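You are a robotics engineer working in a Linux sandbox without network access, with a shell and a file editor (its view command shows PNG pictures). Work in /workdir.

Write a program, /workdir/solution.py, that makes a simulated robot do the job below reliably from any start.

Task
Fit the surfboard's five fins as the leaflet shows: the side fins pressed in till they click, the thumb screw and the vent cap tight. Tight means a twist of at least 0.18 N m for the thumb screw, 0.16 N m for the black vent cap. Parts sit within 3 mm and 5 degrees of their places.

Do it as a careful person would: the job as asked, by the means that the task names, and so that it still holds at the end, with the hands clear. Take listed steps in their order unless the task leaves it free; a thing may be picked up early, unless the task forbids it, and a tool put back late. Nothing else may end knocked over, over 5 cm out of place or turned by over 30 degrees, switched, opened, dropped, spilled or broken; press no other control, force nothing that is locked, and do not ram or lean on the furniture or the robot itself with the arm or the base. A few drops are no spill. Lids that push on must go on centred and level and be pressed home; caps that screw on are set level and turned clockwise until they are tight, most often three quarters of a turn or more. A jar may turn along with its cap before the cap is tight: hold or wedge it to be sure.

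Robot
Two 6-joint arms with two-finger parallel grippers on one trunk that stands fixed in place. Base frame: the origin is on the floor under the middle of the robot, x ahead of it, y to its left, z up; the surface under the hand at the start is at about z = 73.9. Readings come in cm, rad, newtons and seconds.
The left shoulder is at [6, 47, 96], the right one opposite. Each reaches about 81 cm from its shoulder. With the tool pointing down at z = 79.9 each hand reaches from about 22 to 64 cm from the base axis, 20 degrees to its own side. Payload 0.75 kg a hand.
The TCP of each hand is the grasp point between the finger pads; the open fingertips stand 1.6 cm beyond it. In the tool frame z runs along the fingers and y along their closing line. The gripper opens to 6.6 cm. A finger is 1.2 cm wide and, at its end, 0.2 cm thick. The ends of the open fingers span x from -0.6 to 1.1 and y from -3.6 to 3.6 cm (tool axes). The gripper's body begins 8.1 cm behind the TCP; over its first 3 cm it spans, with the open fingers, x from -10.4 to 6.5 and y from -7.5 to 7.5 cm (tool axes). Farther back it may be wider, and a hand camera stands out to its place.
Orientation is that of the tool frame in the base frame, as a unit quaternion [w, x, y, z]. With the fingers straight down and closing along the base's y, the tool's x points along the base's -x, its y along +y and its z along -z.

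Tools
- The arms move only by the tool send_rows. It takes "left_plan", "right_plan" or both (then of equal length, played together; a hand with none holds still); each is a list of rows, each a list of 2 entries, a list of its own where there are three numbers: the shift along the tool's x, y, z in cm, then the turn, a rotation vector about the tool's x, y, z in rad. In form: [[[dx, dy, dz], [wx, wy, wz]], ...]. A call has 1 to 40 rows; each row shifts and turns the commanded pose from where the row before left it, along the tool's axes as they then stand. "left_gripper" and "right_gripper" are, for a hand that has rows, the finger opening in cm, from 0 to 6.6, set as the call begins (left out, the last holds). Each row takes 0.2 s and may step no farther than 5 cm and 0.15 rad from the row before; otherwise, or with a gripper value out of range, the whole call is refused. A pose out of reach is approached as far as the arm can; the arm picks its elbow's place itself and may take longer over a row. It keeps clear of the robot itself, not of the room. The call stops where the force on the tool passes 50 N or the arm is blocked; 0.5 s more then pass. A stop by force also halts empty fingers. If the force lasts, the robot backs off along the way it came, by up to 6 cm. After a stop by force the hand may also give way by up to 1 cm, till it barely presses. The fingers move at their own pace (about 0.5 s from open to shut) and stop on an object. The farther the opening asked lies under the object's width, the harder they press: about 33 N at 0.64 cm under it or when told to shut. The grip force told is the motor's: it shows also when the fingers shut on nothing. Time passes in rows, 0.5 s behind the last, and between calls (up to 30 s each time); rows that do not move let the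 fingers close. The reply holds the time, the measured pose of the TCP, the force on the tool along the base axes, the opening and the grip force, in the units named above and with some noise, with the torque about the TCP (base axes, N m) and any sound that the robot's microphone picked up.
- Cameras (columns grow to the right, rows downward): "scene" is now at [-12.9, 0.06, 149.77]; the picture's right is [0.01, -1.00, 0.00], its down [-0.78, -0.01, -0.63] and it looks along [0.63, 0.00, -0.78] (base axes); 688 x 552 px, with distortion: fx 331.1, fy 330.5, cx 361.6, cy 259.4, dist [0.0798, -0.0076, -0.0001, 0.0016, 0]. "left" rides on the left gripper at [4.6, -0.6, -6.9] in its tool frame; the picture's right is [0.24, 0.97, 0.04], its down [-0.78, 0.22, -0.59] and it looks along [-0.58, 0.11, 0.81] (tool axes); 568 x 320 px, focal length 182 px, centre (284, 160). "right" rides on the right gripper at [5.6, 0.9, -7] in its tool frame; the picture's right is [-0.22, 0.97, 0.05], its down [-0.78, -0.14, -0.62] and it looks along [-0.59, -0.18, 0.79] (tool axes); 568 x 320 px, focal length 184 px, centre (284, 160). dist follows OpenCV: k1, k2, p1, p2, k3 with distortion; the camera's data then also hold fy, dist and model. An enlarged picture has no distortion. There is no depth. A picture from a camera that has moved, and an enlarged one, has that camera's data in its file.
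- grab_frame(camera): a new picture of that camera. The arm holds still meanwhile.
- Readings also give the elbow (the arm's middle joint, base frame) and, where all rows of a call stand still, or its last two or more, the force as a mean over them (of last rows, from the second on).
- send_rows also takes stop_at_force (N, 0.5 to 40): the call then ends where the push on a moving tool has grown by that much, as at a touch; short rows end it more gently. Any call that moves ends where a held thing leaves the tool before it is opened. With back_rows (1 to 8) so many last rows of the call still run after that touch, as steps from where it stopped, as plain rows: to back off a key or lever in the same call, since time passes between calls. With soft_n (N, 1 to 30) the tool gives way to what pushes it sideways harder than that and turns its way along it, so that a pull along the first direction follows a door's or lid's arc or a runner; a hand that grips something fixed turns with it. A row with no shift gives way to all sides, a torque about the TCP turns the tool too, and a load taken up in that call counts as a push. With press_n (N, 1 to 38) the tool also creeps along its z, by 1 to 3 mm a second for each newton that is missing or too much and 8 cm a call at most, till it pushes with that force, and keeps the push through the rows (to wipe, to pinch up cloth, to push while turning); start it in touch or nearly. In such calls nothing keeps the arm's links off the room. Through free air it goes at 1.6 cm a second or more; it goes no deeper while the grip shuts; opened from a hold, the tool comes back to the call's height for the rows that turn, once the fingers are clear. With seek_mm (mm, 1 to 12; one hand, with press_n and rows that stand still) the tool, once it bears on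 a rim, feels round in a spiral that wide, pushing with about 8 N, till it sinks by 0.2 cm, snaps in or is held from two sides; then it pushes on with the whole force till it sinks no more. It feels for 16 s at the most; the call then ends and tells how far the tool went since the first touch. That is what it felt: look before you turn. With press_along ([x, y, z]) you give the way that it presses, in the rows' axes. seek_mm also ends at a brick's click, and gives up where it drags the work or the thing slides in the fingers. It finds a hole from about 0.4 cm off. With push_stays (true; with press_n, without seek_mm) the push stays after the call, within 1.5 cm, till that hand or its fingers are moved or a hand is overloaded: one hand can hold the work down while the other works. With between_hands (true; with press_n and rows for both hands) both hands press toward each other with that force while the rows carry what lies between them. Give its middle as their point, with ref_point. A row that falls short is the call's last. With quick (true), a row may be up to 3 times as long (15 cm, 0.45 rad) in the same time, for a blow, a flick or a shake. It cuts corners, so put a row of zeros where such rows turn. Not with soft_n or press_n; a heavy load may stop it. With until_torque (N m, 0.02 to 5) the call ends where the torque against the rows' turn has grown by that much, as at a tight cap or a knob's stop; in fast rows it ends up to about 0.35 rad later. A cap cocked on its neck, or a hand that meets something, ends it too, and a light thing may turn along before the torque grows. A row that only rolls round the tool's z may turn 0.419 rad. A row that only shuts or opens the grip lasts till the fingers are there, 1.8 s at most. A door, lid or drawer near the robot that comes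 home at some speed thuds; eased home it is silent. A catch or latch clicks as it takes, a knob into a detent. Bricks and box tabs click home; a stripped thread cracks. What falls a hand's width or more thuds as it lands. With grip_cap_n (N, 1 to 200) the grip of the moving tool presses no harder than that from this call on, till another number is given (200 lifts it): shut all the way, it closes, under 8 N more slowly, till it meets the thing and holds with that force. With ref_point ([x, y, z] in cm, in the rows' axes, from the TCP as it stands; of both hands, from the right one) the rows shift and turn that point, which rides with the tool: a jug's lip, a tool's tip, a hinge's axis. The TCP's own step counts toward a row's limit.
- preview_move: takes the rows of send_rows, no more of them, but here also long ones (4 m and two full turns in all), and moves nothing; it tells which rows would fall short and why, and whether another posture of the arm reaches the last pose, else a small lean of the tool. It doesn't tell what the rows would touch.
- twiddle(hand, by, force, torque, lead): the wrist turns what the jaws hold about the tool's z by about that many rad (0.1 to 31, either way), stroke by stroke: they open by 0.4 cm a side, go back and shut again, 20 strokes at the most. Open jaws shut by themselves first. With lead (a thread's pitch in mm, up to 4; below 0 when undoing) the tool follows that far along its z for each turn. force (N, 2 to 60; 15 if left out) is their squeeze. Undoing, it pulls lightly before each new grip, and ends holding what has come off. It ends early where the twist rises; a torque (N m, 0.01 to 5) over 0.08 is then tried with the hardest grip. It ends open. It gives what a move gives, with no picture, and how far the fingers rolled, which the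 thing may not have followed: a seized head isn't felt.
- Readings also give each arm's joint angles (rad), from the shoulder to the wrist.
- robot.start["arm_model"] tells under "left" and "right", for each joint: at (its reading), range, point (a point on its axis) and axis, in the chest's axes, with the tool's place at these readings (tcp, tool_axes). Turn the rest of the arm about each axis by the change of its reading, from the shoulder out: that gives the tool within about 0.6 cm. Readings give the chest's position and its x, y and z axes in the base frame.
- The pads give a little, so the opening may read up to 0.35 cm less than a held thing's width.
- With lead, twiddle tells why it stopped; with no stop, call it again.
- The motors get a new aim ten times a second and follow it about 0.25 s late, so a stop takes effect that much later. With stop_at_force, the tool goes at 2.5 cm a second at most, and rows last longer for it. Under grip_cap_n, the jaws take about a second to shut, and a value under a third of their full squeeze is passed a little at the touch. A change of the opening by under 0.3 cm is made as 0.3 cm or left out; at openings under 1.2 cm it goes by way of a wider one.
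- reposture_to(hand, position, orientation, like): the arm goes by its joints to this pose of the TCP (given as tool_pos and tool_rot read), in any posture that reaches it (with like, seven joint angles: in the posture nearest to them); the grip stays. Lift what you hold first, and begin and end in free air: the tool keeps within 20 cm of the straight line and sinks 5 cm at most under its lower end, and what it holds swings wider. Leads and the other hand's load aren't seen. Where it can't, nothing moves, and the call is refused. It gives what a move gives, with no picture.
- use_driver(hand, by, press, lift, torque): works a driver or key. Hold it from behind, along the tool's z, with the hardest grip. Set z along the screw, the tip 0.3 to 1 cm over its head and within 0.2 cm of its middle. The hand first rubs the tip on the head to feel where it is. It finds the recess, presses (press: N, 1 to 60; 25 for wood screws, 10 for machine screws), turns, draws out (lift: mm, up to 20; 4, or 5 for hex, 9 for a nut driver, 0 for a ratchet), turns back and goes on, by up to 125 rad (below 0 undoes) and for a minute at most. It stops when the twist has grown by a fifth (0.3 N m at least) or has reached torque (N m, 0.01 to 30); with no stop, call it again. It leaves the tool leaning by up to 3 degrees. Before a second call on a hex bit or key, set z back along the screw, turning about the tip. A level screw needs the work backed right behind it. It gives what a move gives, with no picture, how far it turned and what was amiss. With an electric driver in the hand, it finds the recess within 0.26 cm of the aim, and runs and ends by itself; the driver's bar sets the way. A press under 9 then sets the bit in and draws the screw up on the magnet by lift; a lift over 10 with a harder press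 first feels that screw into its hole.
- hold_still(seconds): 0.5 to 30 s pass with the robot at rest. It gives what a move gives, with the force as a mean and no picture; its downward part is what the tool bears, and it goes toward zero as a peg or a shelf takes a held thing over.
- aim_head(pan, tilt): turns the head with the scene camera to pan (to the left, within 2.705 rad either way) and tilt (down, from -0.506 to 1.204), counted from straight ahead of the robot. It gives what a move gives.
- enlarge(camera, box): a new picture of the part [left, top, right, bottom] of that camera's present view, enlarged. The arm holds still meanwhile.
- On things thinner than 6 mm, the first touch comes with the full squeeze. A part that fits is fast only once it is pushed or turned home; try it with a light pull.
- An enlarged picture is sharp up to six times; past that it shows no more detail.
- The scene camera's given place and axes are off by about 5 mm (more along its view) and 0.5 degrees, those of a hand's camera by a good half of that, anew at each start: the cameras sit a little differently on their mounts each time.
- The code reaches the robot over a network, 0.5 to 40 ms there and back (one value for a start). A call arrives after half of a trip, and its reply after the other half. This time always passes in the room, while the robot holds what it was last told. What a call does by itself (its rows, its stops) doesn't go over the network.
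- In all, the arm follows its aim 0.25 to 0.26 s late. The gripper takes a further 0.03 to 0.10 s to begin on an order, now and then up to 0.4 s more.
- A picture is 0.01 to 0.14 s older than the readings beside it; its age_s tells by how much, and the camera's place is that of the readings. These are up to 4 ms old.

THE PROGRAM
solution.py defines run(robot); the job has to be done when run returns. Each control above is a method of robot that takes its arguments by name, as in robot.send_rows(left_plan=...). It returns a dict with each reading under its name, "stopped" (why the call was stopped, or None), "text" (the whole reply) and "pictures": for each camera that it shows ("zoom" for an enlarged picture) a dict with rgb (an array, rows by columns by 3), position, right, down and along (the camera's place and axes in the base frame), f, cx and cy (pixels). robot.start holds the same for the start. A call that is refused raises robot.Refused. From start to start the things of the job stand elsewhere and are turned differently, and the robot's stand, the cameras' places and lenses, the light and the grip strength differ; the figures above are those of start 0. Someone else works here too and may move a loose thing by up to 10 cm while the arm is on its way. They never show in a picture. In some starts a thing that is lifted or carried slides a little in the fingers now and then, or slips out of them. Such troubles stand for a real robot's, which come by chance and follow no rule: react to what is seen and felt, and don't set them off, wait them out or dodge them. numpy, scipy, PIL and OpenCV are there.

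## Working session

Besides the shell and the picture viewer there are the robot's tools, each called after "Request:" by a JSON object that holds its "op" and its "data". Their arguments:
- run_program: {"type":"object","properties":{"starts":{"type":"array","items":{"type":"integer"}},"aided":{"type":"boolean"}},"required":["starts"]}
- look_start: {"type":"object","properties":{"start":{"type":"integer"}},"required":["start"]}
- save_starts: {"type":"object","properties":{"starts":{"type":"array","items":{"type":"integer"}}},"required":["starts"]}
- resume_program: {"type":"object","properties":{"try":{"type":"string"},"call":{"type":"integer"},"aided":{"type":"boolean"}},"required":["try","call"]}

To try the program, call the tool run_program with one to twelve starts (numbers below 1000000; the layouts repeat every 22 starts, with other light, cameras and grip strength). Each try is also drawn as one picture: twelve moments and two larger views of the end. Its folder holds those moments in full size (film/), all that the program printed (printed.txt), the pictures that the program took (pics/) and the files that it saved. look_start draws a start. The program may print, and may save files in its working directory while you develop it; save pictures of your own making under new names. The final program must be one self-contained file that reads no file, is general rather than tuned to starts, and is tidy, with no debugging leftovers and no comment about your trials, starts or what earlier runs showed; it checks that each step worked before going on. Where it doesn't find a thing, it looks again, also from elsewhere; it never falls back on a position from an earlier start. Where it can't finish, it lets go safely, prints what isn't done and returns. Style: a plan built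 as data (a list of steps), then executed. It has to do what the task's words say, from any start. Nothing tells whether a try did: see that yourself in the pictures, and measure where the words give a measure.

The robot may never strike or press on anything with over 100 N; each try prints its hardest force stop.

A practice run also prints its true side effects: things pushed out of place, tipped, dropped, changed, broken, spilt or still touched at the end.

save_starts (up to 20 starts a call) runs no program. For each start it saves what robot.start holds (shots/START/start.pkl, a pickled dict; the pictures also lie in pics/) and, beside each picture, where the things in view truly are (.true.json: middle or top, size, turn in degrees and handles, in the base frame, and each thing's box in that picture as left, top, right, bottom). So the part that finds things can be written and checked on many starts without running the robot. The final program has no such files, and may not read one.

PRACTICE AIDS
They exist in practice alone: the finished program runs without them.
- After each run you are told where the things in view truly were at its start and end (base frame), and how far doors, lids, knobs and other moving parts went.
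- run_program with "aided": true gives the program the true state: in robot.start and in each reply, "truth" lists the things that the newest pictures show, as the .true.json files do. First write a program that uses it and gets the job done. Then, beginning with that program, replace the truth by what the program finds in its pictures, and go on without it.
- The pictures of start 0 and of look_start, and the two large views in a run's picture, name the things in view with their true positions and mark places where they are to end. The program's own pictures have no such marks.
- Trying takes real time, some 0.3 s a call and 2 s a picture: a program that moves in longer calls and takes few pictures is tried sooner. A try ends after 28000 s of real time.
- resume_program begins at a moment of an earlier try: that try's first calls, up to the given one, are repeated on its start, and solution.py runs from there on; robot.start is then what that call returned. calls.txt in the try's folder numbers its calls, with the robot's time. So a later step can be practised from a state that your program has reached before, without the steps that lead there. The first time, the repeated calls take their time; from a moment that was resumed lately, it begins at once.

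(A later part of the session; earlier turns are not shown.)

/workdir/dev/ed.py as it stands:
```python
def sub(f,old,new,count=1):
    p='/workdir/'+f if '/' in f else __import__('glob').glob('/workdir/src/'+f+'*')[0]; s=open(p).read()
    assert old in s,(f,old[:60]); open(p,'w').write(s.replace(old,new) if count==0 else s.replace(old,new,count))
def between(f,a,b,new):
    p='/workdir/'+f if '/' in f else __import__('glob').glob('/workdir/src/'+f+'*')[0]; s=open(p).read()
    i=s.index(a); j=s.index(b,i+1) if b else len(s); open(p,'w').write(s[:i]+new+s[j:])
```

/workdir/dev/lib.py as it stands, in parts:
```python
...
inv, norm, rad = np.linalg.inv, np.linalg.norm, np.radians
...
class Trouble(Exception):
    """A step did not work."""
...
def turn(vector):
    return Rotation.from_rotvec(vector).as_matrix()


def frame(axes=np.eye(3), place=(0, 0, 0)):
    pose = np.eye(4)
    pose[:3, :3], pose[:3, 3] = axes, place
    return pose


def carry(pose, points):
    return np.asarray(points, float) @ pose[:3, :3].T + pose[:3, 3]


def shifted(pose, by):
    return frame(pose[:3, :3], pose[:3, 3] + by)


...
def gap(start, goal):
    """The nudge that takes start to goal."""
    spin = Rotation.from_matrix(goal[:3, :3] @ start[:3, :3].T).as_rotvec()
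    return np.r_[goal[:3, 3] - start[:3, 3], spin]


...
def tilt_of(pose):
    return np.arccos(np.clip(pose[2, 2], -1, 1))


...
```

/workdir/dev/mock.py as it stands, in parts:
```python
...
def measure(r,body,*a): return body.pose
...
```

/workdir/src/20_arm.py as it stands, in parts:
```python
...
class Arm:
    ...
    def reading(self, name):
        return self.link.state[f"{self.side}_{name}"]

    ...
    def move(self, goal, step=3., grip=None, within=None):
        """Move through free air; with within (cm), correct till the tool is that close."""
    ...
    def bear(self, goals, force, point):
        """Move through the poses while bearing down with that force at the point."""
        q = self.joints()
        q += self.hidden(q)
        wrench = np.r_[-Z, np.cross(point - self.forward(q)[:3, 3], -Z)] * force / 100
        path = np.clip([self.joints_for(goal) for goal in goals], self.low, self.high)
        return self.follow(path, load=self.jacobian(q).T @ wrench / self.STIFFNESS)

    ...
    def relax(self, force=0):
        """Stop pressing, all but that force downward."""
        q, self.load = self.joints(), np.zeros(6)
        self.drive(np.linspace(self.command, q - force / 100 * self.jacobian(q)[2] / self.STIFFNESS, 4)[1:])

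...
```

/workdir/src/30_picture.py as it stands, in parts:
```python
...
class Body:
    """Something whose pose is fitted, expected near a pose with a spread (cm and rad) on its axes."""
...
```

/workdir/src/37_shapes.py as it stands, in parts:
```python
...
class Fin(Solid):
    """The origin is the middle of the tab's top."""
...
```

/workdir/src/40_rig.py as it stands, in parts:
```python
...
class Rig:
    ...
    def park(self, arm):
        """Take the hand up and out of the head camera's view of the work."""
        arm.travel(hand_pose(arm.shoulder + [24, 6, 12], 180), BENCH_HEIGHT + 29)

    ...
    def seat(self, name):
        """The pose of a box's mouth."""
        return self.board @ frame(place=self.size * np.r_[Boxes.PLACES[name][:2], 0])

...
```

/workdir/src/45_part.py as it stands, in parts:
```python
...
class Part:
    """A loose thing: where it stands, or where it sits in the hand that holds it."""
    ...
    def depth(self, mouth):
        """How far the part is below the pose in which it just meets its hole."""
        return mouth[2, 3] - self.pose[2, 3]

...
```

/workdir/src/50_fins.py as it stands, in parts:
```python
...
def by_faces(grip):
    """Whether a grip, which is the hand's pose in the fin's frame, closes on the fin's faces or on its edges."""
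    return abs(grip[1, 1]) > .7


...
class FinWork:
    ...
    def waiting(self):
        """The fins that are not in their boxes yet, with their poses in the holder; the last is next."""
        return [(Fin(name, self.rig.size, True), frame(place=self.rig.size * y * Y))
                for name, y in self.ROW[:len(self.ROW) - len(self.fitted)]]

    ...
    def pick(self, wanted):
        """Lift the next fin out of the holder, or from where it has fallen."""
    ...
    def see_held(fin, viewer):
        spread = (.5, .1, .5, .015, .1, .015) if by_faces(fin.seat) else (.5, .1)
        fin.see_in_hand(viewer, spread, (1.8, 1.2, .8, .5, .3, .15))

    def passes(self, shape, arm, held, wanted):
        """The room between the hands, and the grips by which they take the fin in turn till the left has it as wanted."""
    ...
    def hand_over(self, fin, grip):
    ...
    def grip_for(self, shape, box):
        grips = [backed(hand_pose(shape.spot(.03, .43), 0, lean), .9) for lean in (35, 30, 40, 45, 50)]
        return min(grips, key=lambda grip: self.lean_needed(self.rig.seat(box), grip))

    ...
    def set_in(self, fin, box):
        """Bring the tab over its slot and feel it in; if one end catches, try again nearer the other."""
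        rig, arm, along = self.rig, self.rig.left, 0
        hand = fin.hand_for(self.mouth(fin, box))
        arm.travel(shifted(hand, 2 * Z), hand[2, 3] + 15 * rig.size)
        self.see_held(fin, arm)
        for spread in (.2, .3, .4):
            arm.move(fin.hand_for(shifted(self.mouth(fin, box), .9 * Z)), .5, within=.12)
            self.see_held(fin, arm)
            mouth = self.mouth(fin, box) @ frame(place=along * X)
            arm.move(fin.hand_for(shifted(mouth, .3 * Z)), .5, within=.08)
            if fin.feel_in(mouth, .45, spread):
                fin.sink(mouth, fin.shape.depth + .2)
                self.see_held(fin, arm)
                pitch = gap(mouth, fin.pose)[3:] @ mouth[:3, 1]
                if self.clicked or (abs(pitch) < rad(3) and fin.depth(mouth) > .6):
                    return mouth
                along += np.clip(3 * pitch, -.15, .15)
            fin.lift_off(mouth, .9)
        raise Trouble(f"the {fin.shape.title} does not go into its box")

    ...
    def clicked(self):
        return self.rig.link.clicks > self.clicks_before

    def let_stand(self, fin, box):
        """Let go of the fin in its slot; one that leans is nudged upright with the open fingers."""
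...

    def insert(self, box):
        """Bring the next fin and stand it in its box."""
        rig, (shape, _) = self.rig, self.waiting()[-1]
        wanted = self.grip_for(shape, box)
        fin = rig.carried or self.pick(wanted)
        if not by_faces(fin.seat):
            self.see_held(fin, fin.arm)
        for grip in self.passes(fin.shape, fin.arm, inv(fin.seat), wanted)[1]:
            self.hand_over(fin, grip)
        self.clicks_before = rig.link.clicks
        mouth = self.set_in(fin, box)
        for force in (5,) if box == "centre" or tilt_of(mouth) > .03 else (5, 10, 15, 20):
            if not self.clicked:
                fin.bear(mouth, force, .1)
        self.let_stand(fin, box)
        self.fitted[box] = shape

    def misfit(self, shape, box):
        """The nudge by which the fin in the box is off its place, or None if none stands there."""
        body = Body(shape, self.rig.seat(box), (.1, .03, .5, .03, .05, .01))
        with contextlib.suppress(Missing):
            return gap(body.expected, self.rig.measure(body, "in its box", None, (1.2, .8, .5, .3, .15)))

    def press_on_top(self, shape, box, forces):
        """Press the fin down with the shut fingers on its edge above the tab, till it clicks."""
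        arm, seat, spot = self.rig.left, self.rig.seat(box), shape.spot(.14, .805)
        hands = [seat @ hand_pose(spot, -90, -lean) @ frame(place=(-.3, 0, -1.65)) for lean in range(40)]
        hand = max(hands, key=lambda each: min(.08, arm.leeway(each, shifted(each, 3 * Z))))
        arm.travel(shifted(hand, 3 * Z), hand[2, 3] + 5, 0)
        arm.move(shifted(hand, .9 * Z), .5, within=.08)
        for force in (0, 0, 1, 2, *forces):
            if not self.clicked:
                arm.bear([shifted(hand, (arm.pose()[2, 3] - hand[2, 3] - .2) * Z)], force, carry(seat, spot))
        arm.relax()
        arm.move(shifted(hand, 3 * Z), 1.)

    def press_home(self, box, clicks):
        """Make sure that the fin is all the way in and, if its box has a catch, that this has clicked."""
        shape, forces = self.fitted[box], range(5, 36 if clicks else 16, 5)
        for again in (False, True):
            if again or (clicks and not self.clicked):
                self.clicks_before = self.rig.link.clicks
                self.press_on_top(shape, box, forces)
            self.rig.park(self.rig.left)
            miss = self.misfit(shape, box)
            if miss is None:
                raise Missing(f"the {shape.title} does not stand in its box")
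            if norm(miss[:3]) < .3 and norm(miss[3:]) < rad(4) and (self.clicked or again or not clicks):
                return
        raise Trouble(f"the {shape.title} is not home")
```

```bash
cd /workdir && cat src/60_knobs.py; cat dev/e5.py; cat dev/build.sh; cat dev/mock.py; cat dev/e8.py
```

```text
# ---------------------------------------------------------------- thumb screw and vent cap

class KnobWork:
    """The right hand stands the screw holder on the board's tail, where the left can reach the knobs."""

    STANDS = [(4, -9), (6, -8.5), (8, -8), (1.5, -9.5), (9.5, -7.5)]     # in the board's frame
    HOLD = np.array([.22, 0, 1.25])     # a held knob's middle in the tool frame
    # A knob follows a twist slowly. It is tight once it has borne, for so many steps, that much more than is asked.
    PROOFS = [(50, .16), (120, .09), (200, .05), (400, 0)]

    def __init__(self, rig, fins):
        self.rig, self.fins = rig, fins
        self.waiting, self.block, self.home = list(Block.SEATS), None, None
        self.height = None      # of the knob that stands in its hole

    def stored(self, name):
        """A knob and its pose in the holder."""
        knob = Knob(name, self.rig.size)
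        return knob, frame(place=knob.size * Block.SEATS[name] * X + knob.stored * Z)

    def find_holder(self):
        """Look for the holder where it was last, then all over the bench and the board's tail."""
        rig = self.rig
        if self.block:
            with contextlib.suppress(Missing):
                return self.see_holder(self.block)
        shape = self.block.shape if self.block else Block(rig.size)
        places = grid((22, -50), (74, 30 if self.block else 12), rig.bench + shape.depth, .5).reshape(-1, 3)
        places[rig.over_board(places), 2] = rig.board[2, 3] + shape.depth
        picture = rig.without_hands(rig.look("scene", places))
        parts = [*map(self.stored, self.waiting), *[(shape, frame())] * bool(self.block)]
        guesses = [search(parts, [picture], places, turn(rad(np.arange(first, first + 45, 7.5))[:, None] * Z), .3)[0]
                   for first in range(0, 360, 45)]
        for _, pose in sorted(guesses, key=lambda guess: -guess[0]):
            with contextlib.suppress(Missing):
                self.see_holder(Part(rig, shape, pose))
                shape.colour = sample(blurred(picture.rgb, 1.5), picture.project(self.block.pose[:3, 3]))
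                return
        raise Missing("the screw holder is not to be seen")

    def see_holder(self, block, arm=None):
        """Correct the standing holder's pose; with the arm over it, that must be known well."""
        spread, reaches, least = (.15, (.5, .3, .15), .3) if arm else (.5, (1.2, .8, .5, .3, .15), .6)
        body = Body(block.shape, block.pose, (spread, spread, .05, .005, .005, spread / 5))
        pose = self.rig.measure(body, "where it was", arm, reaches, least)
        block.put(upright(pose[:3, 3], yaw_of(pose)))
        self.block = block

    def grip_on_holder(self, along, lean, side):
        """The right hand's pose across the holder, with the fingertips just clear of what it stands on."""
        hand = hand_pose(0 * X, 180, lean, side)
        tips = carry(hand, np.concatenate([corners(loft)[:4] for loft in gripper_lofts(6.6)[:2]]))
        return shifted(hand, along * X - np.r_[tips[:, :2].mean(0), tips[:, 2].min() + self.block.shape.depth - .35])

    def plan_move(self, start, goals):
        """The room (cm) that the best way of moving the holder leaves, its grip and its goal."""
        arm, obstacles = self.rig.right, self.fins.obstacles()

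        def room(hand):
            hands = [shifted(hand, up * Z) for up in (0, 3, 6, 9)]
            return min(1.8, 30 * arm.leeway(*hands[:2]), *(clearance(each, 6.6, obstacles) for each in hands))

        best = -np.inf, None, None
        for side, along, lean in itertools.product((0, 7, -7, 14, -14), (0, -2, 2, -4, 4), (-20, -30, -10, -40, 0, -48, 10)):
            grip = self.grip_on_holder(along, lean, side)
            flaw = .05 * abs(side) + .05 * abs(along) + .003 * abs(lean + 20)
            at_start = room(start @ grip) if 1.8 - flaw > best[0] else -np.inf
            for rank, goal in enumerate(goals):
                if at_start - flaw - .02 * rank > best[0]:
                    best = max(best, (min(at_start, room(goal @ grip)) - flaw - .02 * rank, grip, goal),
                               key=lambda choice: choice[0])
        return best

    def move_holder(self, grip, goal):
        rig, arm, block = self.rig, self.rig.right, self.block
        over = rig.bench + 19.5 * rig.size
        if not rig.carried:
            arm.travel(arm.reachable(shifted(block.pose @ grip, 6 * Z), 0), over, 6.6)
            for _ in range(2):
                self.see_holder(block, arm)
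                arm.move(shifted(block.pose @ grip, 3 * Z), 1., within=.12)
            arm.move(block.pose @ grip, .6, within=.15)
            block.clasp(arm)
            rig.carried, self.home = block, block.pose if self.home is None else self.home
        arm.move(shifted(arm.pose(), 3 * Z), .6)
        arm.travel(block.hand_for(shifted(goal, 2.5 * Z)), over, step=1.5)
        block.see_in_hand(arm, (.5, .15, .3, .02, .1, .02), (.8, .5, .3, .15), 0)
        arm.move(block.hand_for(shifted(goal, .6 * Z)), .4, within=.2)
        block.sink(goal, .8)
        block.release(6.6)
        block.put(upright(np.r_[block.pose[:2, 3], goal[2, 3]], yaw_of(block.pose)))
        arm.move(shifted(arm.pose(), 3.5 * Z), .6)
        rig.park(arm)
        with contextlib.suppress(Missing):
            self.see_holder(block)

    def beside(self, pose):
        """Poses of the holder that are a little farther from the fins."""
        return [nudged(pose, np.r_[2.8 * self.fins.holder[:3, 0], rad(yaw) * Z]) for yaw in (0, 15, -15)]

    def fetch_holder(self):
        rig = self.rig
        stands = [rig.board @ upright(rig.size * np.array([x, y, Block.HEIGHT]), np.pi) for x, y in self.STANDS]
        over_screw = self.stored("screw")[1] @ hand_pose((self.HOLD[2] + 3) * Z, 180)
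        stands = [stand for stand in stands if rig.left.leeway(stand @ over_screw) > .05] or stands
        if rig.carried:
            return self.move_holder(None, max(stands, key=lambda stand: rig.right.leeway(self.block.hand_for(stand))))
        rig.park(rig.right)
        self.fins.find_holder()
        self.find_holder()
        room, grip, stand = self.plan_move(self.block.pose, stands)
        if room < .9 and self.home is None:
            aside = max(self.beside(self.block.pose), key=lambda pose: self.plan_move(pose, stands)[0])
            self.move_holder(*self.plan_move(self.block.pose, [aside])[1:])
            room, grip, stand = self.plan_move(self.block.pose, stands)
        self.move_holder(grip, stand)

    def return_holder(self):
        if self.rig.carried:
            return self.move_holder(None, self.beside(self.home)[0])
        self.fins.find_holder()
        self.find_holder()
        room, grip, goal = self.plan_move(self.block.pose, [self.home])
        if room < .9:
            room, grip, goal = self.plan_move(self.block.pose, [self.home, *self.beside(self.home)])
        self.move_holder(grip, goal)

    @staticmethod
    def hand_at(place, yaw, hold=HOLD):
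        return hand_pose(place, yaw) @ frame(place=-hold)

    def best_yaw(self, place, rise):
        """For the left hand round a knob there: clear of the fins, with both cameras' views apart."""
        arm, obstacles = self.rig.left, self.fins.obstacles()
        to_head = unit(self.rig.head[:3, 3] - place)
        sight = place + np.arange(3, 25, .5)[:, None] * to_head

        def merit(yaw):
            hands = self.hand_at(place, yaw), self.hand_at(place + rise * Z, yaw)
            apart = norm(unit((hands[0] @ arm.eye)[:3, 3] - place) - to_head)
            return (min(1.5, 20 * arm.leeway(*hands), clearance(hands[0], 4.5, obstacles))
                    + .3 * min(clearance(hand, 3, sight) for hand in hands) + .6 * min(apart, .8))

        return max(range(0, 360, 10), key=merit)

    def pick(self, name):
        rig, arm = self.rig, self.rig.left
        shape, seat = self.stored(name)
        self.find_holder()
        spread, reaches = (.4, .4, .05, .01, .01, .001), (.6, .4, .25, .15)
        pose = rig.measure(Body(shape, self.block.pose @ seat, spread), "in its holder", None, reaches)
        yaw = self.best_yaw(pose[:3, 3], 2)
        arm.travel(self.hand_at(pose[:3, 3] + 3 * Z, yaw), rig.board[2, 3] + 17, shape.thick + 1.6)
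        for height in (1.5, 0, 0):
            pose = rig.measure(Body(shape, pose, spread), "in its holder", arm, reaches)
            arm.move(self.hand_at(pose[:3, 3] + height * Z, yaw), .5, within=.07)
        knob = Part(rig, shape, pose)
        knob.clasp(arm)
        rig.carried = knob
        arm.move(shifted(arm.pose(), 2.5 * Z), .3)
        return knob

    def rim_of(self, name):
        """The top of a knob's hole; the thumb screw's leads through the red fin's plate."""
        return self.rig.seat(name)[:3, 3] + Fin.PLATE[3] * self.rig.size * (name == "screw") * Z

    def set_in(self, knob):
        rig, arm, shape = self.rig, self.rig.left, knob.shape
        place = self.rim_of(shape.name) + shape.depth * Z
        plate = self.rim_of(shape.name)[2] - rig.board[2, 3]
        mouth = upright(place, yaw_of(self.hand_at(place, self.best_yaw(place, -1)) @ knob.seat))
        self.height = place[2] - plate - .4
        arm.travel(knob.hand_for(shifted(mouth, 2 * Z)), rig.board[2, 3] + 19)
        arm.move(knob.hand_for(shifted(mouth, .8 * Z)), .5, within=.12)
        for spread in (.15, .2, .3):
            knob.see_in_hand(arm, (.2, .2, .2, .02, .02, .001), (.6, .4, .25, .15), .3)
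            arm.move(knob.hand_for(shifted(mouth, .3 * Z)), .5, within=.07)
            if knob.feel_in(mouth, plate + .2, spread):
                return knob.sink(mouth, 1.6)
            knob.lift_off(mouth, .8)
        raise Trouble(f"the {shape.title} does not go into its hole")

    def insert(self, name):
        """Bring the knob from the holder and stand it in its hole."""
        try:
            knob = self.rig.carried or self.pick(name)
        except Missing:
            if self.height is None:
                raise
            self.see_set(Knob(name, self.rig.size))
        else:
            self.set_in(knob)
            self.height = knob.pose[2, 3]
            knob.release(knob.shape.thick + 1.3)
        self.waiting.remove(name)

    def see_set(self, shape, arm=None):
        """Where the knob is that stands in its hole."""
        pose = frame(place=np.r_[self.rig.seat(shape.name)[:2, 3], self.height])
        pose = self.rig.measure(Body(shape, pose, (.03, .03, .3, .001, .001, .001)), "in its hole", arm, (.5, .3, .15))
        self.height = pose[2, 3]
        return pose[:3, 3]

    @staticmethod
    def is_loose(felt):
        return max(felt[-5:], default=0) < .1

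    def is_tight(self, felt, torque):
        return any(len(felt) >= count and np.mean(felt[-count:]) > torque + margin for count, margin in self.PROOFS)

    def stroke(self, knob, hold, torque, felt):
        """Turn the held knob clockwise: fast till it resists, then in small steps whose torques go into felt."""
        arm, end = knob.arm, knob.arm.low[5] + .05
        arm.relax(2 * self.is_loose(felt))
        if self.is_loose(felt) and arm.roll_to(end, hold, .1, until_torque=.09):
            return
        place, step = knob.pose[:3, 3], .04
        for count in range(60):
            arm.roll_to(arm.command[5] - step, hold, rest=5)
            felt.append(arm.reading("ft_torque")[2])
            step = np.clip((min(max(felt[-12:]) + .07, torque + .26) - felt[-1]) / 6, 0, .04)
            wandered, loose = norm(knob.pose[:3, 3] - place) > .25, count > 5 and self.is_loose(felt)
            if wandered or loose or arm.command[5] < end or self.is_tight(felt, torque):
                return

    def tighten(self, name, torque):
        """Screw the knob down stroke by stroke; once it resists, grip it as deep as the fingertips allow."""
        rig, arm, shape, felt = self.rig, self.rig.left, Knob(name, self.rig.size), []
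        place = np.r_[rig.seat(name)[:2, 3], self.height]
        if norm(arm.pose()[:3, 3] - place) > 3:
            arm.travel(self.hand_at(place + 1.5 * Z, self.best_yaw(place, 1)), rig.board[2, 3] + 19, shape.thick + 1.3)
        looking = arm.joints()[5]
        for _ in range(40):
            place, hold = self.see_set(shape, arm), self.HOLD
            if not self.is_loose(felt):
                hold = np.r_[hold[:2], np.clip(1.88 + self.rim_of(name)[2] - place[2], .7, hold[2])]
            if norm(carry(arm.pose(), hold) - place) > .25:
                arm.move(self.hand_at(place, np.degrees(yaw_of(arm.pose())), hold), .3, within=.1)
            arm.roll_to(arm.high[5] - .08, 0 * X)
            arm.move(self.hand_at(place, np.degrees(yaw_of(arm.pose())), hold), .3, within=.07)
            knob = Part(rig, shape, frame(place=place))
            knob.clasp(arm)
            self.stroke(knob, hold, torque, felt)
            arm.grip(shape.thick + 1.5)
            if self.is_tight(felt, torque):
                self.height = None
                arm.move(shifted(arm.pose(), 4 * Z), 1.)
                return rig.park(arm)
            arm.roll_to(looking, 0 * X)
        raise Trouble(f"the {shape.title} does not come tight")




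def _wrap(cls,name,after):
    f=getattr(cls,name)
    def g(s,*a,**k):
        v=f(s,*a,**k); after(s,v,*a,**k); return v
    setattr(cls,name,g)
_wrap(Part,'bear',lambda s,v,mouth,force,deeper,aside=(0,0): dbg('#%d'%SPY.n,'f',force,np.array(aside) if any(aside) else '',g6(gap(mouth,s.pose)),'F',np.round(s.arm.reading('contact_force')).astype(int)))
_wrap(Part,'sink',lambda s,v,mouth,*a: dbg('sink',s.shape.name,v,s.depth(mouth)))
_wrap(Part,'clasp',lambda s,v,arm: dbg('take #%d'%SPY.n,s.shape.name,arm.side,p6(s.seat),arm.reading('width')))
def _stroke(s,knob,hold,torque,felt,f=KnobWork.stroke):
    n,p,q=len(felt),knob.pose[:3,3],knob.arm.joints()[5]; f(s,knob,hold,torque,felt); dbg('stroke',q-knob.arm.joints()[5],carry(inv(knob.arm.pose()),p),'h',s.height-s.rig.board[2,3],*[round(100*x) for x in felt[n:]])
KnobWork.stroke=_stroke
def _sih(s,viewer,*a,f=Part.see_in_hand):
    b=s.seat; n=len(_fits); f(s,viewer,*a); dbg('held #%d'%SPY.n,s.shape.name,'slid',g6(gap(frame(place=Z),s.seat@inv(b)@frame(place=Z))),'local',viewer.local[:3],len(_fits)-n,*[np.array(list(x['bodies'][0][6].values())) for x in (_fits[n],max(_fits[n:],key=lambda x:sum(x['bodies'][0][6].values())))])
Part.see_in_hand=_sih
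_wrap(KnobWork,'plan_move',lambda s,v,*a: dbg('plan',v[0],p6(v[1]),carry(inv(s.rig.board),v[2][:3,3])))
_wrap(FinWork,'set_in',lambda s,v,fin,box: dbg('in',box,'tilt',np.degrees(tilt_of(v))))
_wrap(FinWork,'way_out',lambda s,v,*a: dbg('drawn',norm(gap(v[0],v[1])[:3])))
_wrap(FinWork,'misfit',lambda s,v,shape,box: dbg('final',box,v is not None and g6((v.reshape(2,3)@s.rig.board[:3,:3]).ravel()),s.clicked))
_pt=FinWork.press_on_top
def _press(s,*a):
    b=Arm.bear
    def bb(arm,goals,force,point): b(arm,goals,force,point); dbg('top',force,(arm.pose()@frame(place=(.3,0,1.65)))[:3,3]-point,arm.reading('contact_force'))
    Arm.bear=bb
    try: _pt(s,*a)
    finally: Arm.bear=b
FinWork.press_on_top=_press
def run(robot):
    if CK: r,w,k,first=restore()
    else: r=Rig(robot); w=FinWork(r); k=KnobWork(r,w); first=0
    for i,(title,action,args) in list(enumerate(make_plan(r,w,k)))[first:]:
        if i>2: ck(title[:22],r,w,k,i)
        def act(*a):
            try: action(*a)
            except Trouble as t: dbg('TROUBLE #%d'%SPY.n,t,[f.name for f in _tb.extract_tb(t.__traceback__)][1:]); raise
        dbg('STEP #%d'%SPY.n,title)
        if not carry_out(r,title,act,args): let_go(r); print('GAVE UP',title); return dbg('GAVE UP')
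        if i==2: show_cal(r)
    dbg('DONE'); print('DONE')
#!/bin/bash
# build.sh [experiment.py [checkpoint]]  -> dev build ;  build.sh final -> clean build
cd /workdir
if [ "$1" = final ]; then cat src/[0-9]*.py > solution.py
else (cat src/[0-9]*.py; [ -n "$1" ] && cat "$1"; cat dev/dbg.py; [ -n "$2" ] && echo "CK='$(cat $2)'" || echo "CK=None") > solution.py; fi
(cat src/[0-9]*.py) > dev/lib.py
python -c "import ast;ast.parse(open('solution.py').read())"
"""Kinematic mock: smoke test and clearance check.  mock.py layouts... (100+ = random)"""
from ld import *
from scipy.spatial import KDTree
import lib, sys, traceback, glob
LY=pickle.load(open('layouts.pkl','rb')); START=load('017_start4')['start']
def boxdist(P,pose,half):
    d=abs(carry(inv(pose),P))-half; return (norm(np.maximum(d,0),axis=1)+np.minimum(d.max(1),0)).min()
def solid(shape):
    p=shape.points
    if isinstance(shape,Fin): c=shape.spot(.15,.4); return np.concatenate([p[::3],*(c+k*(p[p[:,2]>.5][::6]-c) for k in (.33,.66))])
    return p[::3]
import functools
@functools.cache
def pieces(o):
    sh=np.linspace(0,1,4)
    return np.array([(x0+(x1-x0)*u,y0+(y1-y0)*v,z) for loft in gripper_lofts(o) for x0,x1,y0,y1,z in np.linspace(*loft,4) for u in sh for v in sh])
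class World:
    class Refused(Exception): pass
    def __init__(w,s):
        rng=np.random.default_rng(s); B,size,bench,T=LY[s%22]; w.board,w.size,w.bench=B,size,B[2,3]-9.2*size; w.start=START
        t=T['fin holder'][0]; w.holder=upright(np.r_[t['centre'][:2],w.bench+2.6*size],rad(t['yaw']))
        t=T['screw holder'][0]; w.block=upright(np.r_[t['centre'][:2],w.bench+2.4*size],rad(t['yaw']+90))
        if s>=100:
            size=w.size=rng.uniform(.92,1.08); w.board=upright((rng.uniform(46.5,55),rng.uniform(13,26),w.bench+9.2*size),rad(rng.uniform(-96,-83)))
            rect=lambda a,b: np.concatenate([np.linspace(p,q,20) for p,q in itertools.pairwise([(a,b,0),(-a,b,0),(-a,-b,0),(a,-b,0),(a,b,0)])])*size
            while True:
                w.holder=w.board@upright((rng.uniform(17,30),rng.uniform(-10,2),-6.6*size),rad(np.clip(rng.normal()*14,-30,30)))
                w.block=w.board@upright((rng.uniform(35,47),rng.uniform(-19,4),-6.8*size),rad(90+rng.uniform(-35,35)))
                g=boxdist(carry(w.block,rect(6,2.5)),w.holder,size*np.array([7.5,15,3]))
                F=np.concatenate([carry(w.holder@frame(place=size*y*Y),Fin(n,size,True).points) for n,y in FinWork.ROW]); F=carry(inv(w.board),F[F[:,2]>w.bench+6*size])/size
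                if 2<g<(3.5 if s>=1000 else 99) and not ((F[:,0]<14)&(abs(F[:,1])<14)).any() and w.block[1,3]>-31 and w.holder[1,3]>-11 and w.block[0,3]>31: break
        w.worst={}; w.cache={}; w.n=0; w.parts=[]; w.rig=None; w.notes=[]; w.width={'left':6.6,'right':6.6}; w.twist=0
    def begin(w):
        r=w.rig=Rig(w); w.cmd={k:a.read_pose() for k,a in r.arms.items()}
        w.fins=FinWork(r); w.knobs=KnobWork(r,w.fins); return r
    def reply(w,text='',stopped=None):
        d=dict(text=text,stopped=stopped)
        for k,a in w.rig.arms.items():
            q=a.inverse(w.cmd[k]); P=a.forward(q); x,y,z,ww=Rotation.from_matrix(P[:3,:3]).as_quat()
            d.update({k+'_tool_pos':P[:3,3],k+'_tool_rot':[ww,x,y,z],k+'_joint angles':np.insert(q,2,0),k+'_width':w.width[k],k+'_contact_force':[0,0,0],k+'_ft_torque':[0,0,w.twist],k+'_finger_force':30})
        return d
    def hold_still(w,seconds): return w.reply()
    def aim_head(w,pan,tilt): return w.reply()
    def send_rows(w,**kw):
        w.n+=1; st=[f for f in traceback.extract_stack() if f.filename.endswith('lib.py') and f.name not in('act','call','drive','follow','move','travel','bear','sink','roll_to')]
        w.where='%s:%d'%(st[-1].name,st[-1].lineno)+('<'+st[-2].name if len(st)>1 else '')
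        for k,a in w.rig.arms.items():
            if k+'_gripper' in kw: w.width[k]=kw[k+'_gripper'] or w.thick
            rows=kw.get(k+'_plan',[]); assert len(rows)<=40
            for i,(d,t) in enumerate(rows):
                assert norm(d)<=5 and norm(t)<=.15
                w.cmd[k]=w.cmd[k]@frame(turn(t),d)
                if norm(d)+20*norm(t)>1.5 or (i==len(rows)-1 and len(rows)>3): w.check(k)
        if 'until_torque' in kw: w.twist=.4; return w.reply(stopped='torque')
        return w.reply('snap' if 'press_on_top' in w.where and 'bear' in [f.name for f in traceback.extract_stack()] else '')
    def body(w,k):
        a=w.rig.arms[k]; return carry(w.cmd[k],pieces(w.width[k]))
    def check(w,k):
        a=w.rig.arms[k]; s=w.size; G={'hand':(w.body(k),0)}; _,pts,_=a.chain(a.inverse(w.cmd[k])); G['arm']=np.linspace(pts[2],pts[3],8),4.
        held=[p for p in w.parts if p.arm is a]
        for p in held: G[p.shape.name]=carry(w.cmd[k]@p.seat,solid(p.shape)),0
        H=w.fins.holder if w.fins.holder is not None else w.holder; Bk=w.knobs.block.pose if w.knobs.block else w.block
        key=5-len(w.fins.fitted)-any(isinstance(p.shape,Fin) and p is w.rig.carried for p in w.parts)
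        if key not in w.cache: w.cache[key]=np.concatenate([carry(seat,solid(sh)) for sh,seat in w.fins.waiting()[:key]]+[[[0,0,-99]]])
        clouds={'waiting':carry(H,w.cache[key]),'other':w.body('left' if k=='right' else 'right')}
        for b,sh in w.fins.fitted.items(): clouds[b]=carry(w.rig.seat(b),solid(sh))
        for g,(P,r) in G.items():
            ds={n:clearance(w.cmd[k],w.width[k],c) if g=='hand' else KDTree(c).query(P)[0].min() for n,c in clouds.items()}
            if g=='screw holder': ds['tilt']=2-10*tilt_of(w.cmd[k]@held[0].seat)
            ds['bench']=P[:,2].min()-w.bench; ds['holder']=boxdist(P,shifted(H,-1.3*s*Z),s*np.array([7.5,15,1.3]))
            if not any(isinstance(p.shape,Block) for p in held): ds['block']=boxdist(P,shifted(Bk,-1.2*s*Z),s*np.array([6,2.5,1.2]))
            o=P[w.rig.over_board(P,.5)] if w.rig.board is not None else []
            if len(o): ds['board']=(abs(o[:,2]-w.board[2,3]+1.3)-1.3).min()
            for n,d in ds.items():
                key=(k[0],g,n,w.where,(list(w.fins.fitted) or [''])[-1] if 'press_on' in w.where else '','c' if w.rig.carried else '')
                if d-r<min(1.,w.worst.get(key,9)): w.worst[key]=d-r
W=None
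def find_board(r):
    r.board,r.size,r.head=W.board,W.size,Picture('scene',START['pictures']['scene']).pose
    for a in r.arms.values(): a.play=a.PLAY=a.PLAY*1e-3; r.park(a)
def measure(r,body,*a): return body.pose
def ffind(s):
    if s.holder is None: s.holder=W.holder
def kfind(s):
    if s.block is None: s.block=Part(s.rig,Block(W.size),W.block)
Rig.find_board=find_board; Rig.measure=measure; Rig.sight_board=lambda r,a: True; Rig.adjust=lambda r: None
def see_set(s,shape,arm=None):
    s.height=W.board[2,3]+W.size*(1.48 if shape.name=='screw' else .72); return np.r_[s.rig.seat(shape.name)[:2,3],s.height]
def stroke(s,knob,hold,torque,felt): knob.arm.roll_to(knob.arm.low[5]+.05,hold,.1); felt+=[.4]*30; knob.arm=None
KnobWork.see_set=see_set; KnobWork.stroke=stroke
FinWork.find_holder=ffind; KnobWork.find_holder=kfind
_i=Part.__init__; _t=Part.clasp; _s=Part.sink
def pinit(s,*a): _i(s,*a); W.parts.append(s)
def take(s,arm): W.thick=s.shape.thick; _t(s,arm); W.thick=0
def sink(s,mouth,enough,aside=(0,0)):
    d=min(enough+.05,{Fin:s.shape.depth-.12,Knob:.9,Block:0}[type(s.shape)]); s.arm.move(s.hand_for(shifted(mouth,-d*Z)),.3); return True
Part.__init__=pinit; Part.clasp=take; Part.sink=sink; Arm.STIFFNESS=Arm.STIFFNESS*1e3
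OK={('hand','waiting','grasp'),('hand','waiting','clasp'),('hand','waiting','slide_holder'),('hand','waiting','grip'),('hand','waiting','draw_near'),('orange','waiting','slide_holder'),('hand','block','move_holder'),('hand','block','grip'),('hand','block','pick')}
def expected(k,d):
    f=k[3].split(':')[0]
    if (k[1],k[2],f) in OK or (f=='press_on_top' and k[2]==k[4]) or (k[2]=='waiting' and f in('pick','grip') and k[0]=='r' and not k[5]): return True
    if k[1] not in('hand','arm') and k[2] in('holder','board','block','bench','centre') and f in('pick','insert','feel_in','set_in','slide_holder','move_holder','grip','stroke') and k[1:3]!=('screw holder','centre'): return True
    return k[1]=='hand' and k[2] in('board','bench') and d>0 and f in('set_in','tighten','stroke','grip','insert','move_holder','feel_in')
_pm=KnobWork.move_holder
def mh(s,grip,goal):
    e=Rotation.from_matrix(grip[:3,:3].T@hand_pose(0*X,180)[:3,:3]).as_rotvec(True); W.notes.append('x%.0f l%.0f s%.0f>%s'%(grip[0,3],e[1],e[0],carry(inv(s.rig.board),goal[:3,3])[:2].round(0).astype(int))); _pm(s,grip,goal)
KnobWork.move_holder=mh
if __name__=='__main__':
  import os
  for s in map(int,sys.argv[1:]):
    W=World(s); W.thick=0; r=W.begin(); end='ok'
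    for title,action,args in make_plan(r,W.fins,W.knobs):
        if os.getenv('H') and not('board' in title or 'holder' in title):
            W.fins.fitted={'centre':Fin('red',W.size,True)}; continue
        try: action(*args)
        except Trouble as e: end='TROUBLE %s: %s'%(title,e); break
    print(s,end,W.n,*W.notes,'; '.join('%s %.1f'%(' '.join(k),d) for k,d in W.worst.items() if not expected(k,d)),flush=True)

def run(robot):
    r=Rig(robot); w=FinWork(r); r.find_board(); r.calibrate('left'); r.calibrate('right')
    rng=np.random.default_rng(int(abs(robot.start['left_tool_pos'][0])*1e4)); out=[]; real={}
    for box in ("centre","far rear", "near rear", "far front", "near front"):
        mode='fit' if box=='centre' and rng.random()<.45 else rng.choice(['lift','descent']); shape=w.waiting()[-1][0]
        try:
            if mode=='fit': w.insert(box); r.park(r.left); real[box]=1; continue
            if mode=='lift':
                w.find_holder(); w.draw_near(); fin=w.grasp(-1); arm=fin.arm
                risen,drawn,high=map(fin.hand_for,w.way_out(fin.shape,fin.pose)); arm.move(risen,.4,within=.3); arm.move(drawn,1.); h=rng.uniform(2,7); arm.move(shifted(drawn,h*Z),2.)
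            else:
                fin=w.pick(); w.hand_over(fin,w.grip_for(shape,box)); arm=fin.arm; hand=fin.hand_for(w.mouth(fin,box)); h=rng.uniform(4,8); arm.travel(shifted(hand,h*Z),hand[2,3]+15*r.size)
            last=fin.pose; arm.grip(2.); r.carried=None; r.draw_back()
            around=last[:3,3]*[1,1,0]+[0,0,r.bench+9]+np.array(list(itertools.product((-16,16),(-18,18),(-6,8))))
            pics=[r.look('scene',around)]
            T=min((t for t in SPY.truth if shape.name in t['name']),key=lambda t:norm(t['centre'][:2]-last[:2,3])); c=np.array(T['centre'])
            box8=c+np.array(list(itertools.product((-9,9),repeat=3))); pics.append(r.look('scene',box8))
            for a in r.arms.values():
                d=c-a.shoulder; hand=hand_pose(c,np.degrees(np.arctan2(d[1],d[0])),40); hand=a.reachable(backed(hand,(r.bench+28-c[2])/.766))
                a.move(hand,grip=6.6); pics.append(r.look(a.side,box8)); r.park(a)
            out.append(dict(box=box,mode=mode,h=h,name=shape.name,last=last,truth=T,pics=[(p.n,p.pose) for p in pics],board=r.board,size=r.size,holder=w.holder,real=list(real)))
            dbg('DROP',box,mode,h,'moved',c-last[:3,3]*[1,1,0]-r.bench*Z,'at',c[:2],'yaw',T['yaw']-np.degrees(yaw_of(last)),'tilt',T['tilt'])
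        except Trouble as t: dbg('TROUBLE',box,t); r.draw_back()
        w.fitted[box]=shape
        _pk.dump(out,open('drops.pkl','wb'))
```

```bash
cd /workdir/dev && cat ed.py dbg.py ld.py d1.py | head -150; cat sm.sh
```

```text
def sub(f,old,new,count=1):
    p='/workdir/'+f if '/' in f else __import__('glob').glob('/workdir/src/'+f+'*')[0]; s=open(p).read()
    assert old in s,(f,old[:60]); open(p,'w').write(s.replace(old,new) if count==0 else s.replace(old,new,count))
def between(f,a,b,new):
    p='/workdir/'+f if '/' in f else __import__('glob').glob('/workdir/src/'+f+'*')[0]; s=open(p).read()
    i=s.index(a); j=s.index(b,i+1) if b else len(s); open(p,'w').write(s[:i]+new+s[j:])


# ================= development only
import pickle as _pk, time as _time, os as _os, traceback as _tb
np.set_printoptions(precision=2, suppress=True, linewidth=250)
_out = None
def dbg(*a):
    global _out
    if _out is None: _out = open('out.txt', 'w')
    print(' '.join(' '.join(('%.2f' % x) if isinstance(x, float) else str(x) for x in a).split()), file=_out, flush=True)
def g6(v): return str(np.asarray(v[:3])) + str(np.degrees(v[3:]).round(1))
def p6(M): return str(M[:3, 3]) + str(Rotation.from_matrix(M[:3, :3]).as_euler('ZYX', True).round(1))
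class Spy:
    def __init__(s, robot):
        s._r = robot; s.start = robot.start; s.Refused = robot.Refused; s.n = 0; s.truth = robot.start.get('truth'); s.log = []
    def __getattr__(s, name):
        def call(**kw):
            r = getattr(s._r, name)(**kw); s.n += 1
            if r.get('truth') is not None: s.truth = r['truth']
            k = dict(r); k['pictures'] = {c: {a: (cv2.imencode('.jpg', b, [cv2.IMWRITE_JPEG_QUALITY, 97, cv2.IMWRITE_JPEG_SAMPLING_FACTOR, cv2.IMWRITE_JPEG_SAMPLING_FACTOR_444])[1] if a == 'rgb' else b) for a, b in p.items()} for c, p in r.get('pictures', {}).items()}
            s.log.append((name, kw, k))
            if name not in ('grab_frame', 'enlarge'):
                extra = [l for l in r['text'].split('\n') if not l.startswith(('left_', 'right_', 'chest', 'head', 'clock', 'left joints', 'right joints'))]
                if extra: dbg('   #%d' % s.n, name, extra)
            return r
        return call
SPY = None
_fit = fit_outlines
_fits = []
def fit_outlines(pictures, bodies, reaches, camera_spread=None):
    before = [p.pose for p in pictures]; start = [b.pose for b in bodies]
    cams = _fit(pictures, bodies, reaches, camera_spread)
    if SPY: _fits.append(dict(n=SPY.n, pics=[(p.n, p.camera, b, p.pose) for p, b in zip(pictures, before)], reaches=reaches, cs=camera_spread,
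        bodies=[(type(b.shape).__name__, getattr(b.shape, 'name', '')+'!'*getattr(b.shape,'seated',0), getattr(b.shape, 'size', None), s0, b.pose, b.spread, dict(b.seen)) for b, s0 in zip(bodies, start)]))
    return cams
_pi = Picture.__init__
def _pinit(s, camera, data): _pi(s, camera, data); s.n = SPY.n if SPY else 0
Picture.__init__ = _pinit
_bi = Boxes.__init__
def _binit(s, size): _bi(s, size); s.size = size
Boxes.__init__ = _binit
def st(arm, tag=''):
    dbg('#%d' % SPY.n, tag, arm.side[0], arm.pose()[:3, 3], 'lead', (arm.lead * 1e3).round().astype(int), 'F', arm.reading('contact_force'), 'T', arm.reading('ft_torque'), 'w', arm.reading('width'), arm.reading('finger_force'))
def tr(name):
    return [(t['centre'], t.get('yaw'), t.get('tilt'), t['foot_top_z']) for t in (SPY.truth or []) if name in t['name']]
_run = run
def run(robot):
    global SPY
    SPY = Spy(robot)
    try: _run(SPY)
    except Exception: dbg(_tb.format_exc()); print(_tb.format_exc().strip().split(chr(10))[-1])
    finally:
        dbg('cpu', _time.process_time()); _pk.dump(dict(start=robot.start, log=SPY.log, fits=_fits), open('log.pkl', 'wb'))
def show_cal(r,full=False):
    dbg('size',round(r.size,4)*100,'board',p6(r.board),'bench',r.bench,'head',r.errors[5:11])
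    for s,a in r.arms.items(): dbg(s,'off',np.degrees(a.offset),'flex',np.degrees(a.flex),'eye',g6(gap(r.told_eyes[s],a.eye)))
    res=[]
    for camera,joints,pose,w in r.sightings:
        arm=r.arms.get(camera); e=arm.forward(joints+arm.hidden(joints))@arm.eye if arm else r.head
        m=gap(e,r.board@frame(pose[:3,:3],pose[:3,3]*r.size)); res.append('%s%.1f'%(camera[0],norm(w@m)))
    dbg('res',*res)
import io as _io, base64 as _b64, zlib as _zl
class _P(_pk.Pickler):
    def persistent_id(s, o):
        if isinstance(o, Spy): return 'SPY'
        if isinstance(o, type) and globals().get(o.__name__) is o and o.__module__ == __name__: return o.__name__
        if isinstance(o, np.ndarray) and o.ndim == 3 and o.size > 1e5: return 'NONE'
class _U(_pk.Unpickler):
    def persistent_load(s, k): return None if k == 'NONE' else globals()[k]
def ck(tag, *objs):
    f = _io.BytesIO(); _P(f).dump((SPY.n + SPY.base, objs)); open('ck_%d_%s.bin' % (SPY.n + SPY.base, tag.replace(' ', '_')), 'wb').write(_b64.b64encode(_zl.compress(f.getvalue())))
def restore():
    SPY.base, objs = _U(_io.BytesIO(_zl.decompress(_b64.b64decode(CK)))).load(); return objs
Spy.base = 0
from lib import *
import pickle
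np.set_printoptions(precision=3,suppress=True,linewidth=220)
def load(run):
    import glob; return pickle.load(open(glob.glob(f'/workdir/runs/{run}/log.pkl')[0] if glob.glob(f'/workdir/runs/{run}/log.pkl') else glob.glob(f'/workdir/runs/{run}*/log.pkl')[0],'rb'))
def pic(L,n,pose=None):
    name,kw,r=L['log'][n-1]
    d=dict(list(r['pictures'].values())[0]); d['rgb']=cv2.imdecode(d['rgb'],1)
    p=Picture(kw['camera'],d); p.n=n
    if pose is not None: p.pose=pose
    return p
def g6(v): return str(np.asarray(v[:3]).round(2)) + str(np.degrees(v[3:]).round(1))
def p6(M): return str(M[:3, 3].round(2)) + str(Rotation.from_matrix(M[:3, :3]).as_euler('ZYX', True).round(1))
def save(name,ims,cols=2,sc=1):
    ims=[np.nan_to_num(i).clip(0,255).astype(np.uint8) for i in ims]
    H=max(i.shape[0] for i in ims);W=max(i.shape[1] for i in ims)
    ims=[cv2.copyMakeBorder(i,0,H-i.shape[0],0,W-i.shape[1],0) for i in ims]
    while len(ims)%cols: ims.append(ims[0]*0)
    im=np.vstack([np.hstack(ims[i:i+cols]) for i in range(0,len(ims),cols)])[...,::-1]
    if sc!=1: im=cv2.resize(im,None,fx=sc,fy=sc,interpolation=cv2.INTER_AREA)
    cv2.imwrite('/workdir/pics/'+name,im)
def draw(p,bodies,reach=None,sc=1):
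    im=cv2.resize(p.rgb,None,fx=sc,fy=sc,interpolation=cv2.INTER_CUBIC).clip(0,255).astype(np.uint8)
    for b in bodies:
        pts,n=b.shape.outline(carry(inv(b.pose),p.pose[:3,3])); W=carry(b.pose,pts)
        ok=np.ones(len(W),bool)
        if reach: ok=find_edges(p,W,n@b.pose[:3,:3].T,reach,b.shape.fitting)[0]
        for u,o in zip(np.clip(p.project(W),-99,9999),ok): cv2.circle(im,tuple((((u+.5)*sc-.5)*16).astype(int)),14,(0,255,0) if o else (0,0,255),-1,cv2.LINE_AA,4)
    return im
from ld import *
import glob,sys,time
def find(shape,pictures,near,bench):
    places=np.concatenate([grid(near[:2]-17,near[:2]+17,bench+z,.6) for z in np.arange(.3,17,.6)]).reshape(-1,3)
    likely=np.prod([np.nan_to_num(sample(blurred(np.nan_to_num(shape.likeness(p.rgb),nan=.3),6),p.project(places))) for p in pictures],0)
    angles=[(yaw,side*roll,pitch) for yaw in range(0,360,10) for side in (1,-1) for roll in (6,25,45,65,87) for pitch in ((-8,6,35,70) if roll<80 else (0,))]
    seat=frame(place=-shape.spot(.1,.35))
    return [(s,p@seat) for s,p in search([(shape,seat)],pictures,places[np.argsort(likely)[-1500:]],Rotation.from_euler('ZXY',angles,True).as_matrix())[:8]]
ims=[];out=[]
for d in sorted(glob.glob('../runs/034*'))[int(sys.argv[1])::2]:
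    L=load(d.split('/')[-1]); known=[]
    for D in pickle.load(open(d+'/drops.pkl','rb')):
        size=D['size']; shape=Fin(D['name'],size); k=["centre","far rear", "near rear", "far front", "near front"].index(D['box'])
        others=[carry(D['holder']@frame(place=size*y*Y),Fin(n,size,True).points) for n,y in FinWork.ROW[:4-k]]+[carry(D['board'],Fin('red',size,True).points) for b in D['real']]+known
        P=[D['pics'][0],D['pics'][2 if D['mode']=='descent' else 3]]
        pics=[pic(L,*x) for x in P]
        for p in pics:
            for o in others: p.hide(o)
        t=time.time(); G=find(shape,pics,D['last'][:3,3],D['board'][2,3]-9.2*size); t=time.time()-t
        P[0]=D['pics'][1]; fits=[]
        for s,g in G:
            pics=[pic(L,*x) for x in P]; b=Body(shape,g,(1.,.2)); fit_outlines(pics,[b,Body(Boxes(size),D['board'])],(1.8,1.2,.8,.5,.3,.15),{pics[1].camera:(.15,.004)}); fits.append((sum(b.seen.values()),b,pics))
            if max(b.seen.values())>.75: break
        _,b,pics=max(fits,key=lambda f:f[0]); pts=shape.points; c=carry(b.pose,(pts.min(0)+pts.max(0))/2)
        print(d[-2:],D['box'],'tilt',D['truth']['tilt'],int(np.degrees(tilt_of(b.pose))),'s %.2f'%G[0][0],len(fits),np.round(list(b.seen.values()),2),(c-D['truth']['centre']).round(1),'%.0fs'%t,flush=True)
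        if max(b.seen.values())>.45: known.append(carry(b.pose,pts)); D['pose']=b.pose; D['run']=d[-2:]; out.append(D)
pickle.dump(out,open('fallen%s.pkl'%sys.argv[1],'wb'))
#!/bin/bash
# per-step call counts
for d in /workdir/runs/$1_start*; do echo -n "${d##*start}: "; grep -E '^(STEP|TROUBLE)' $d/out.txt | awk '{n=substr($2,2); if(NR>1) printf "%d ", n-p; if($1=="TROUBLE") printf "T "; p=n}'; echo; done
```

```bash
cd /workdir/dev && grep -n "def press_home" -A 16 ../src/50_fins.py | head -20 && python - <<'E'
from ed import *
sub('50',"fin.depth(mouth) > .6)","fin.depth(mouth) > .4)")
between('50','    def insert(self, box):','    def press_on_top','''    def insert(self, box):
        """Bring the next fin and stand it in its box."""
        rig, (shape, _) = self.rig, self.waiting()[-1]
        if rig.carried or not self.taken or not self.stands(self.misfit(shape, box)):
            wanted = self.grip_for(shape, box)
            fin = rig.carried or self.pick(wanted)
            if not by_faces(fin.seat):
                self.see_held(fin, fin.arm)
            for grip in self.passes(fin.shape, fin.arm, inv(fin.seat), wanted)[1]:
                self.hand_over(fin, grip)
            self.clicks_before = rig.link.clicks
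            mouth = self.set_in(fin, box)
            for force in (5,) if box == "centre" or tilt_of(mouth) > .03 else (5, 10, 15, 20):
                if not self.clicked:
                    fin.bear(mouth, force, .1)
            self.let_stand(fin, box)
        self.fitted[box], self.taken = shape, None

    def misfit(self, shape, box):
        """How far the fin in the box is shifted along and turned about each of its axes, or None if none is there."""
        body = Body(shape, self.rig.seat(box), (.1, .03, .5, .03, .05, .01))
        leaning = [body.pose @ frame(turn(lean * X), .4 * Z) for lean in (.15, -.15)]
        self.rig.park(self.rig.left)
        with contextlib.suppress(Missing):
            pose = self.rig.measure(body, "in its box", None, (1.2, .8, .5, .3, .15), guesses=leaning)
            return abs(gap(frame(), inv(self.rig.seat(box)) @ pose))

    @staticmethod
    def stands(misfit):
        """Whether a fin is so far in its slot that a press from above takes it home."""
        return misfit is not None and (misfit < (.5, .4, 1.1, rad(14), rad(5), rad(4))).all()

''')
between('50','        for force in (0, 0, 1, 2, *forces):',None,'''        for force in (0, 0, 1, 2, *forces):
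            if not self.clicked and arm.reading("contact_force")[2] < 38:
                arm.bear([shifted(hand, (arm.pose()[2, 3] - hand[2, 3] - .2) * Z)], force, carry(seat, spot))
        arm.relax()
        arm.move(shifted(hand, 3 * Z), 1.)

    def press_home(self, box, clicks):
        """Make sure that the fin is all the way in and, if its box has a catch, that this has clicked."""
        if box not in self.fitted:
            self.insert(box)
        shape = self.fitted[box]
        for presses in range(3):
            misfit = self.misfit(shape, box)
            if not self.stands(misfit):
                break
            if norm(misfit[:3]) < .3 and norm(misfit[3:]) < rad(4) and (self.clicked or presses == 2 or not clicks):
                return
            if presses < 2:
                self.clicks_before = self.rig.link.clicks
                self.press_on_top(shape, box, range(5, 36 if clicks else 16, 5))
        del self.fitted[box]
        self.taken = Part(self.rig, Fin(shape.name, shape.size), self.rig.seat(box))
        raise Trouble(f"the {shape.title} is not home")


''')
E
cd .. && dev/build.sh dev/e5.py && cd dev && python - <<'E'
from ed import *
sub('dev/mock.py',"def measure(r,body,*a): return body.pose","def measure(r,body,*a,**k): return body.pose")
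sub('dev/mock.py',"key=5-len(w.fins.fitted)-any(isinstance(p.shape,Fin) and p is w.rig.carried for p in w.parts)","key=5-len(w.fins.fitted)-bool(w.fins.taken)")
sub('dev/mock.py',"    f=k[3].split(':')[0]\n","    f=k[3].split(':')[0]\n    if 'tighten' in k[3] and k[1] in('screw','vent'): return True\n")
E
(time python mock.py 0 5 10 16) 2>&1 | cut -c1-900 & (python mock.py 1 6 13 15) 2>&1 | cut -c1-900; wait
```

```text
329:    def press_home(self, box, clicks):
330-        """Make sure that the fin is all the way in and, if its box has a catch, that this has clicked."""
331-        shape, forces = self.fitted[box], range(5, 36 if clicks else 16, 5)
332-        for again in (False, True):
333-            if again or (clicks and not self.clicked):
334-                self.clicks_before = self.rig.link.clicks
335-                self.press_on_top(shape, box, forces)
336-            self.rig.park(self.rig.left)
337-            miss = self.misfit(shape, box)
338-            if miss is None:
339-                raise Missing(f"the {shape.title} does not stand in its box")
340-            if norm(miss[:3]) < .3 and norm(miss[3:]) < rad(4) and (self.clicked or again or not clicks):
341-                return
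342-        raise Trouble(f"the {shape.title} is not home")
343-
344-
0 ok 332 x-3 l48 s0>[ 7 -7] x-3 l48 s0>[ 36 -19] l hand centre tighten:1666   0.2; l hand centre grip:352<clasp   0.2; l hand centre tighten:1670   0.2; l hand centre grip:352<tighten   0.3; l hand centre tighten:1676   0.6
5 ok 334 x-1 l48 s0>[ 8 -8] x-1 l48 s0>[ 43 -15] l hand centre tighten:1666   0.2; l hand centre grip:352<clasp   0.2; l hand centre tighten:1670   0.2; l hand centre grip:352<tighten   0.2; l hand centre tighten:1676   0.6
10 ok 344 x-1 l40 s0>[ 8 -8] x-1 l40 s0>[46 -6] l hand centre tighten:1665   0.3; l hand centre tighten:1666   0.2; l hand centre grip:352<clasp   0.2; l hand centre tighten:1670   0.2; l hand centre grip:352<tighten   0.3; l hand centre tighten:1676   0.7
16 ok 332 x-1 l48 s0>[ 6 -8] x-1 l48 s0>[ 44 -16] l hand centre tighten:1666   0.2; l hand centre grip:352<clasp   0.2; l hand centre tighten:1670   0.2; l hand centre grip:352<tighten   0.2; l hand centre tighten:1676   0.6

real	0m31.117s
user	0m30.652s
sys	0m0.064s
1 ok 330 x-3 l48 s7>[ 9 -7] x-3 l48 s7>[43  0] l hand centre tighten:1666   0.2; l hand centre grip:352<clasp   0.2; l hand centre tighten:1670   0.2; l hand centre grip:352<tighten   0.2; l hand centre tighten:1676   0.6
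6 ok 329 x-1 l40 s0>[  4 -10] x-1 l40 s0>[43  4] l hand centre tighten:1665   0.3; l hand centre tighten:1666   0.2; l hand centre grip:352<clasp   0.2; l hand centre tighten:1670   0.2; l hand centre grip:352<tighten   0.2; l hand centre tighten:1676   0.7
13 ok 330 x-3 l40 s0>[ 6 -8] x-3 l40 s0>[37 -5] l hand centre tighten:1666   0.2; l hand centre grip:352<clasp   0.2; l hand centre tighten:1670   0.2; l hand centre grip:352<tighten   0.2; l hand centre tighten:1676   0.6
15 ok 328 x-1 l40 s-7>[ 6 -8] x-1 l40 s-7>[42 -7] l hand centre tighten:1666   0.2; l hand centre grip:352<clasp   0.2; l hand centre tighten:1670   0.2; l hand centre grip:352<tighten   0.3; l hand centre tighten:1676   0.7
```

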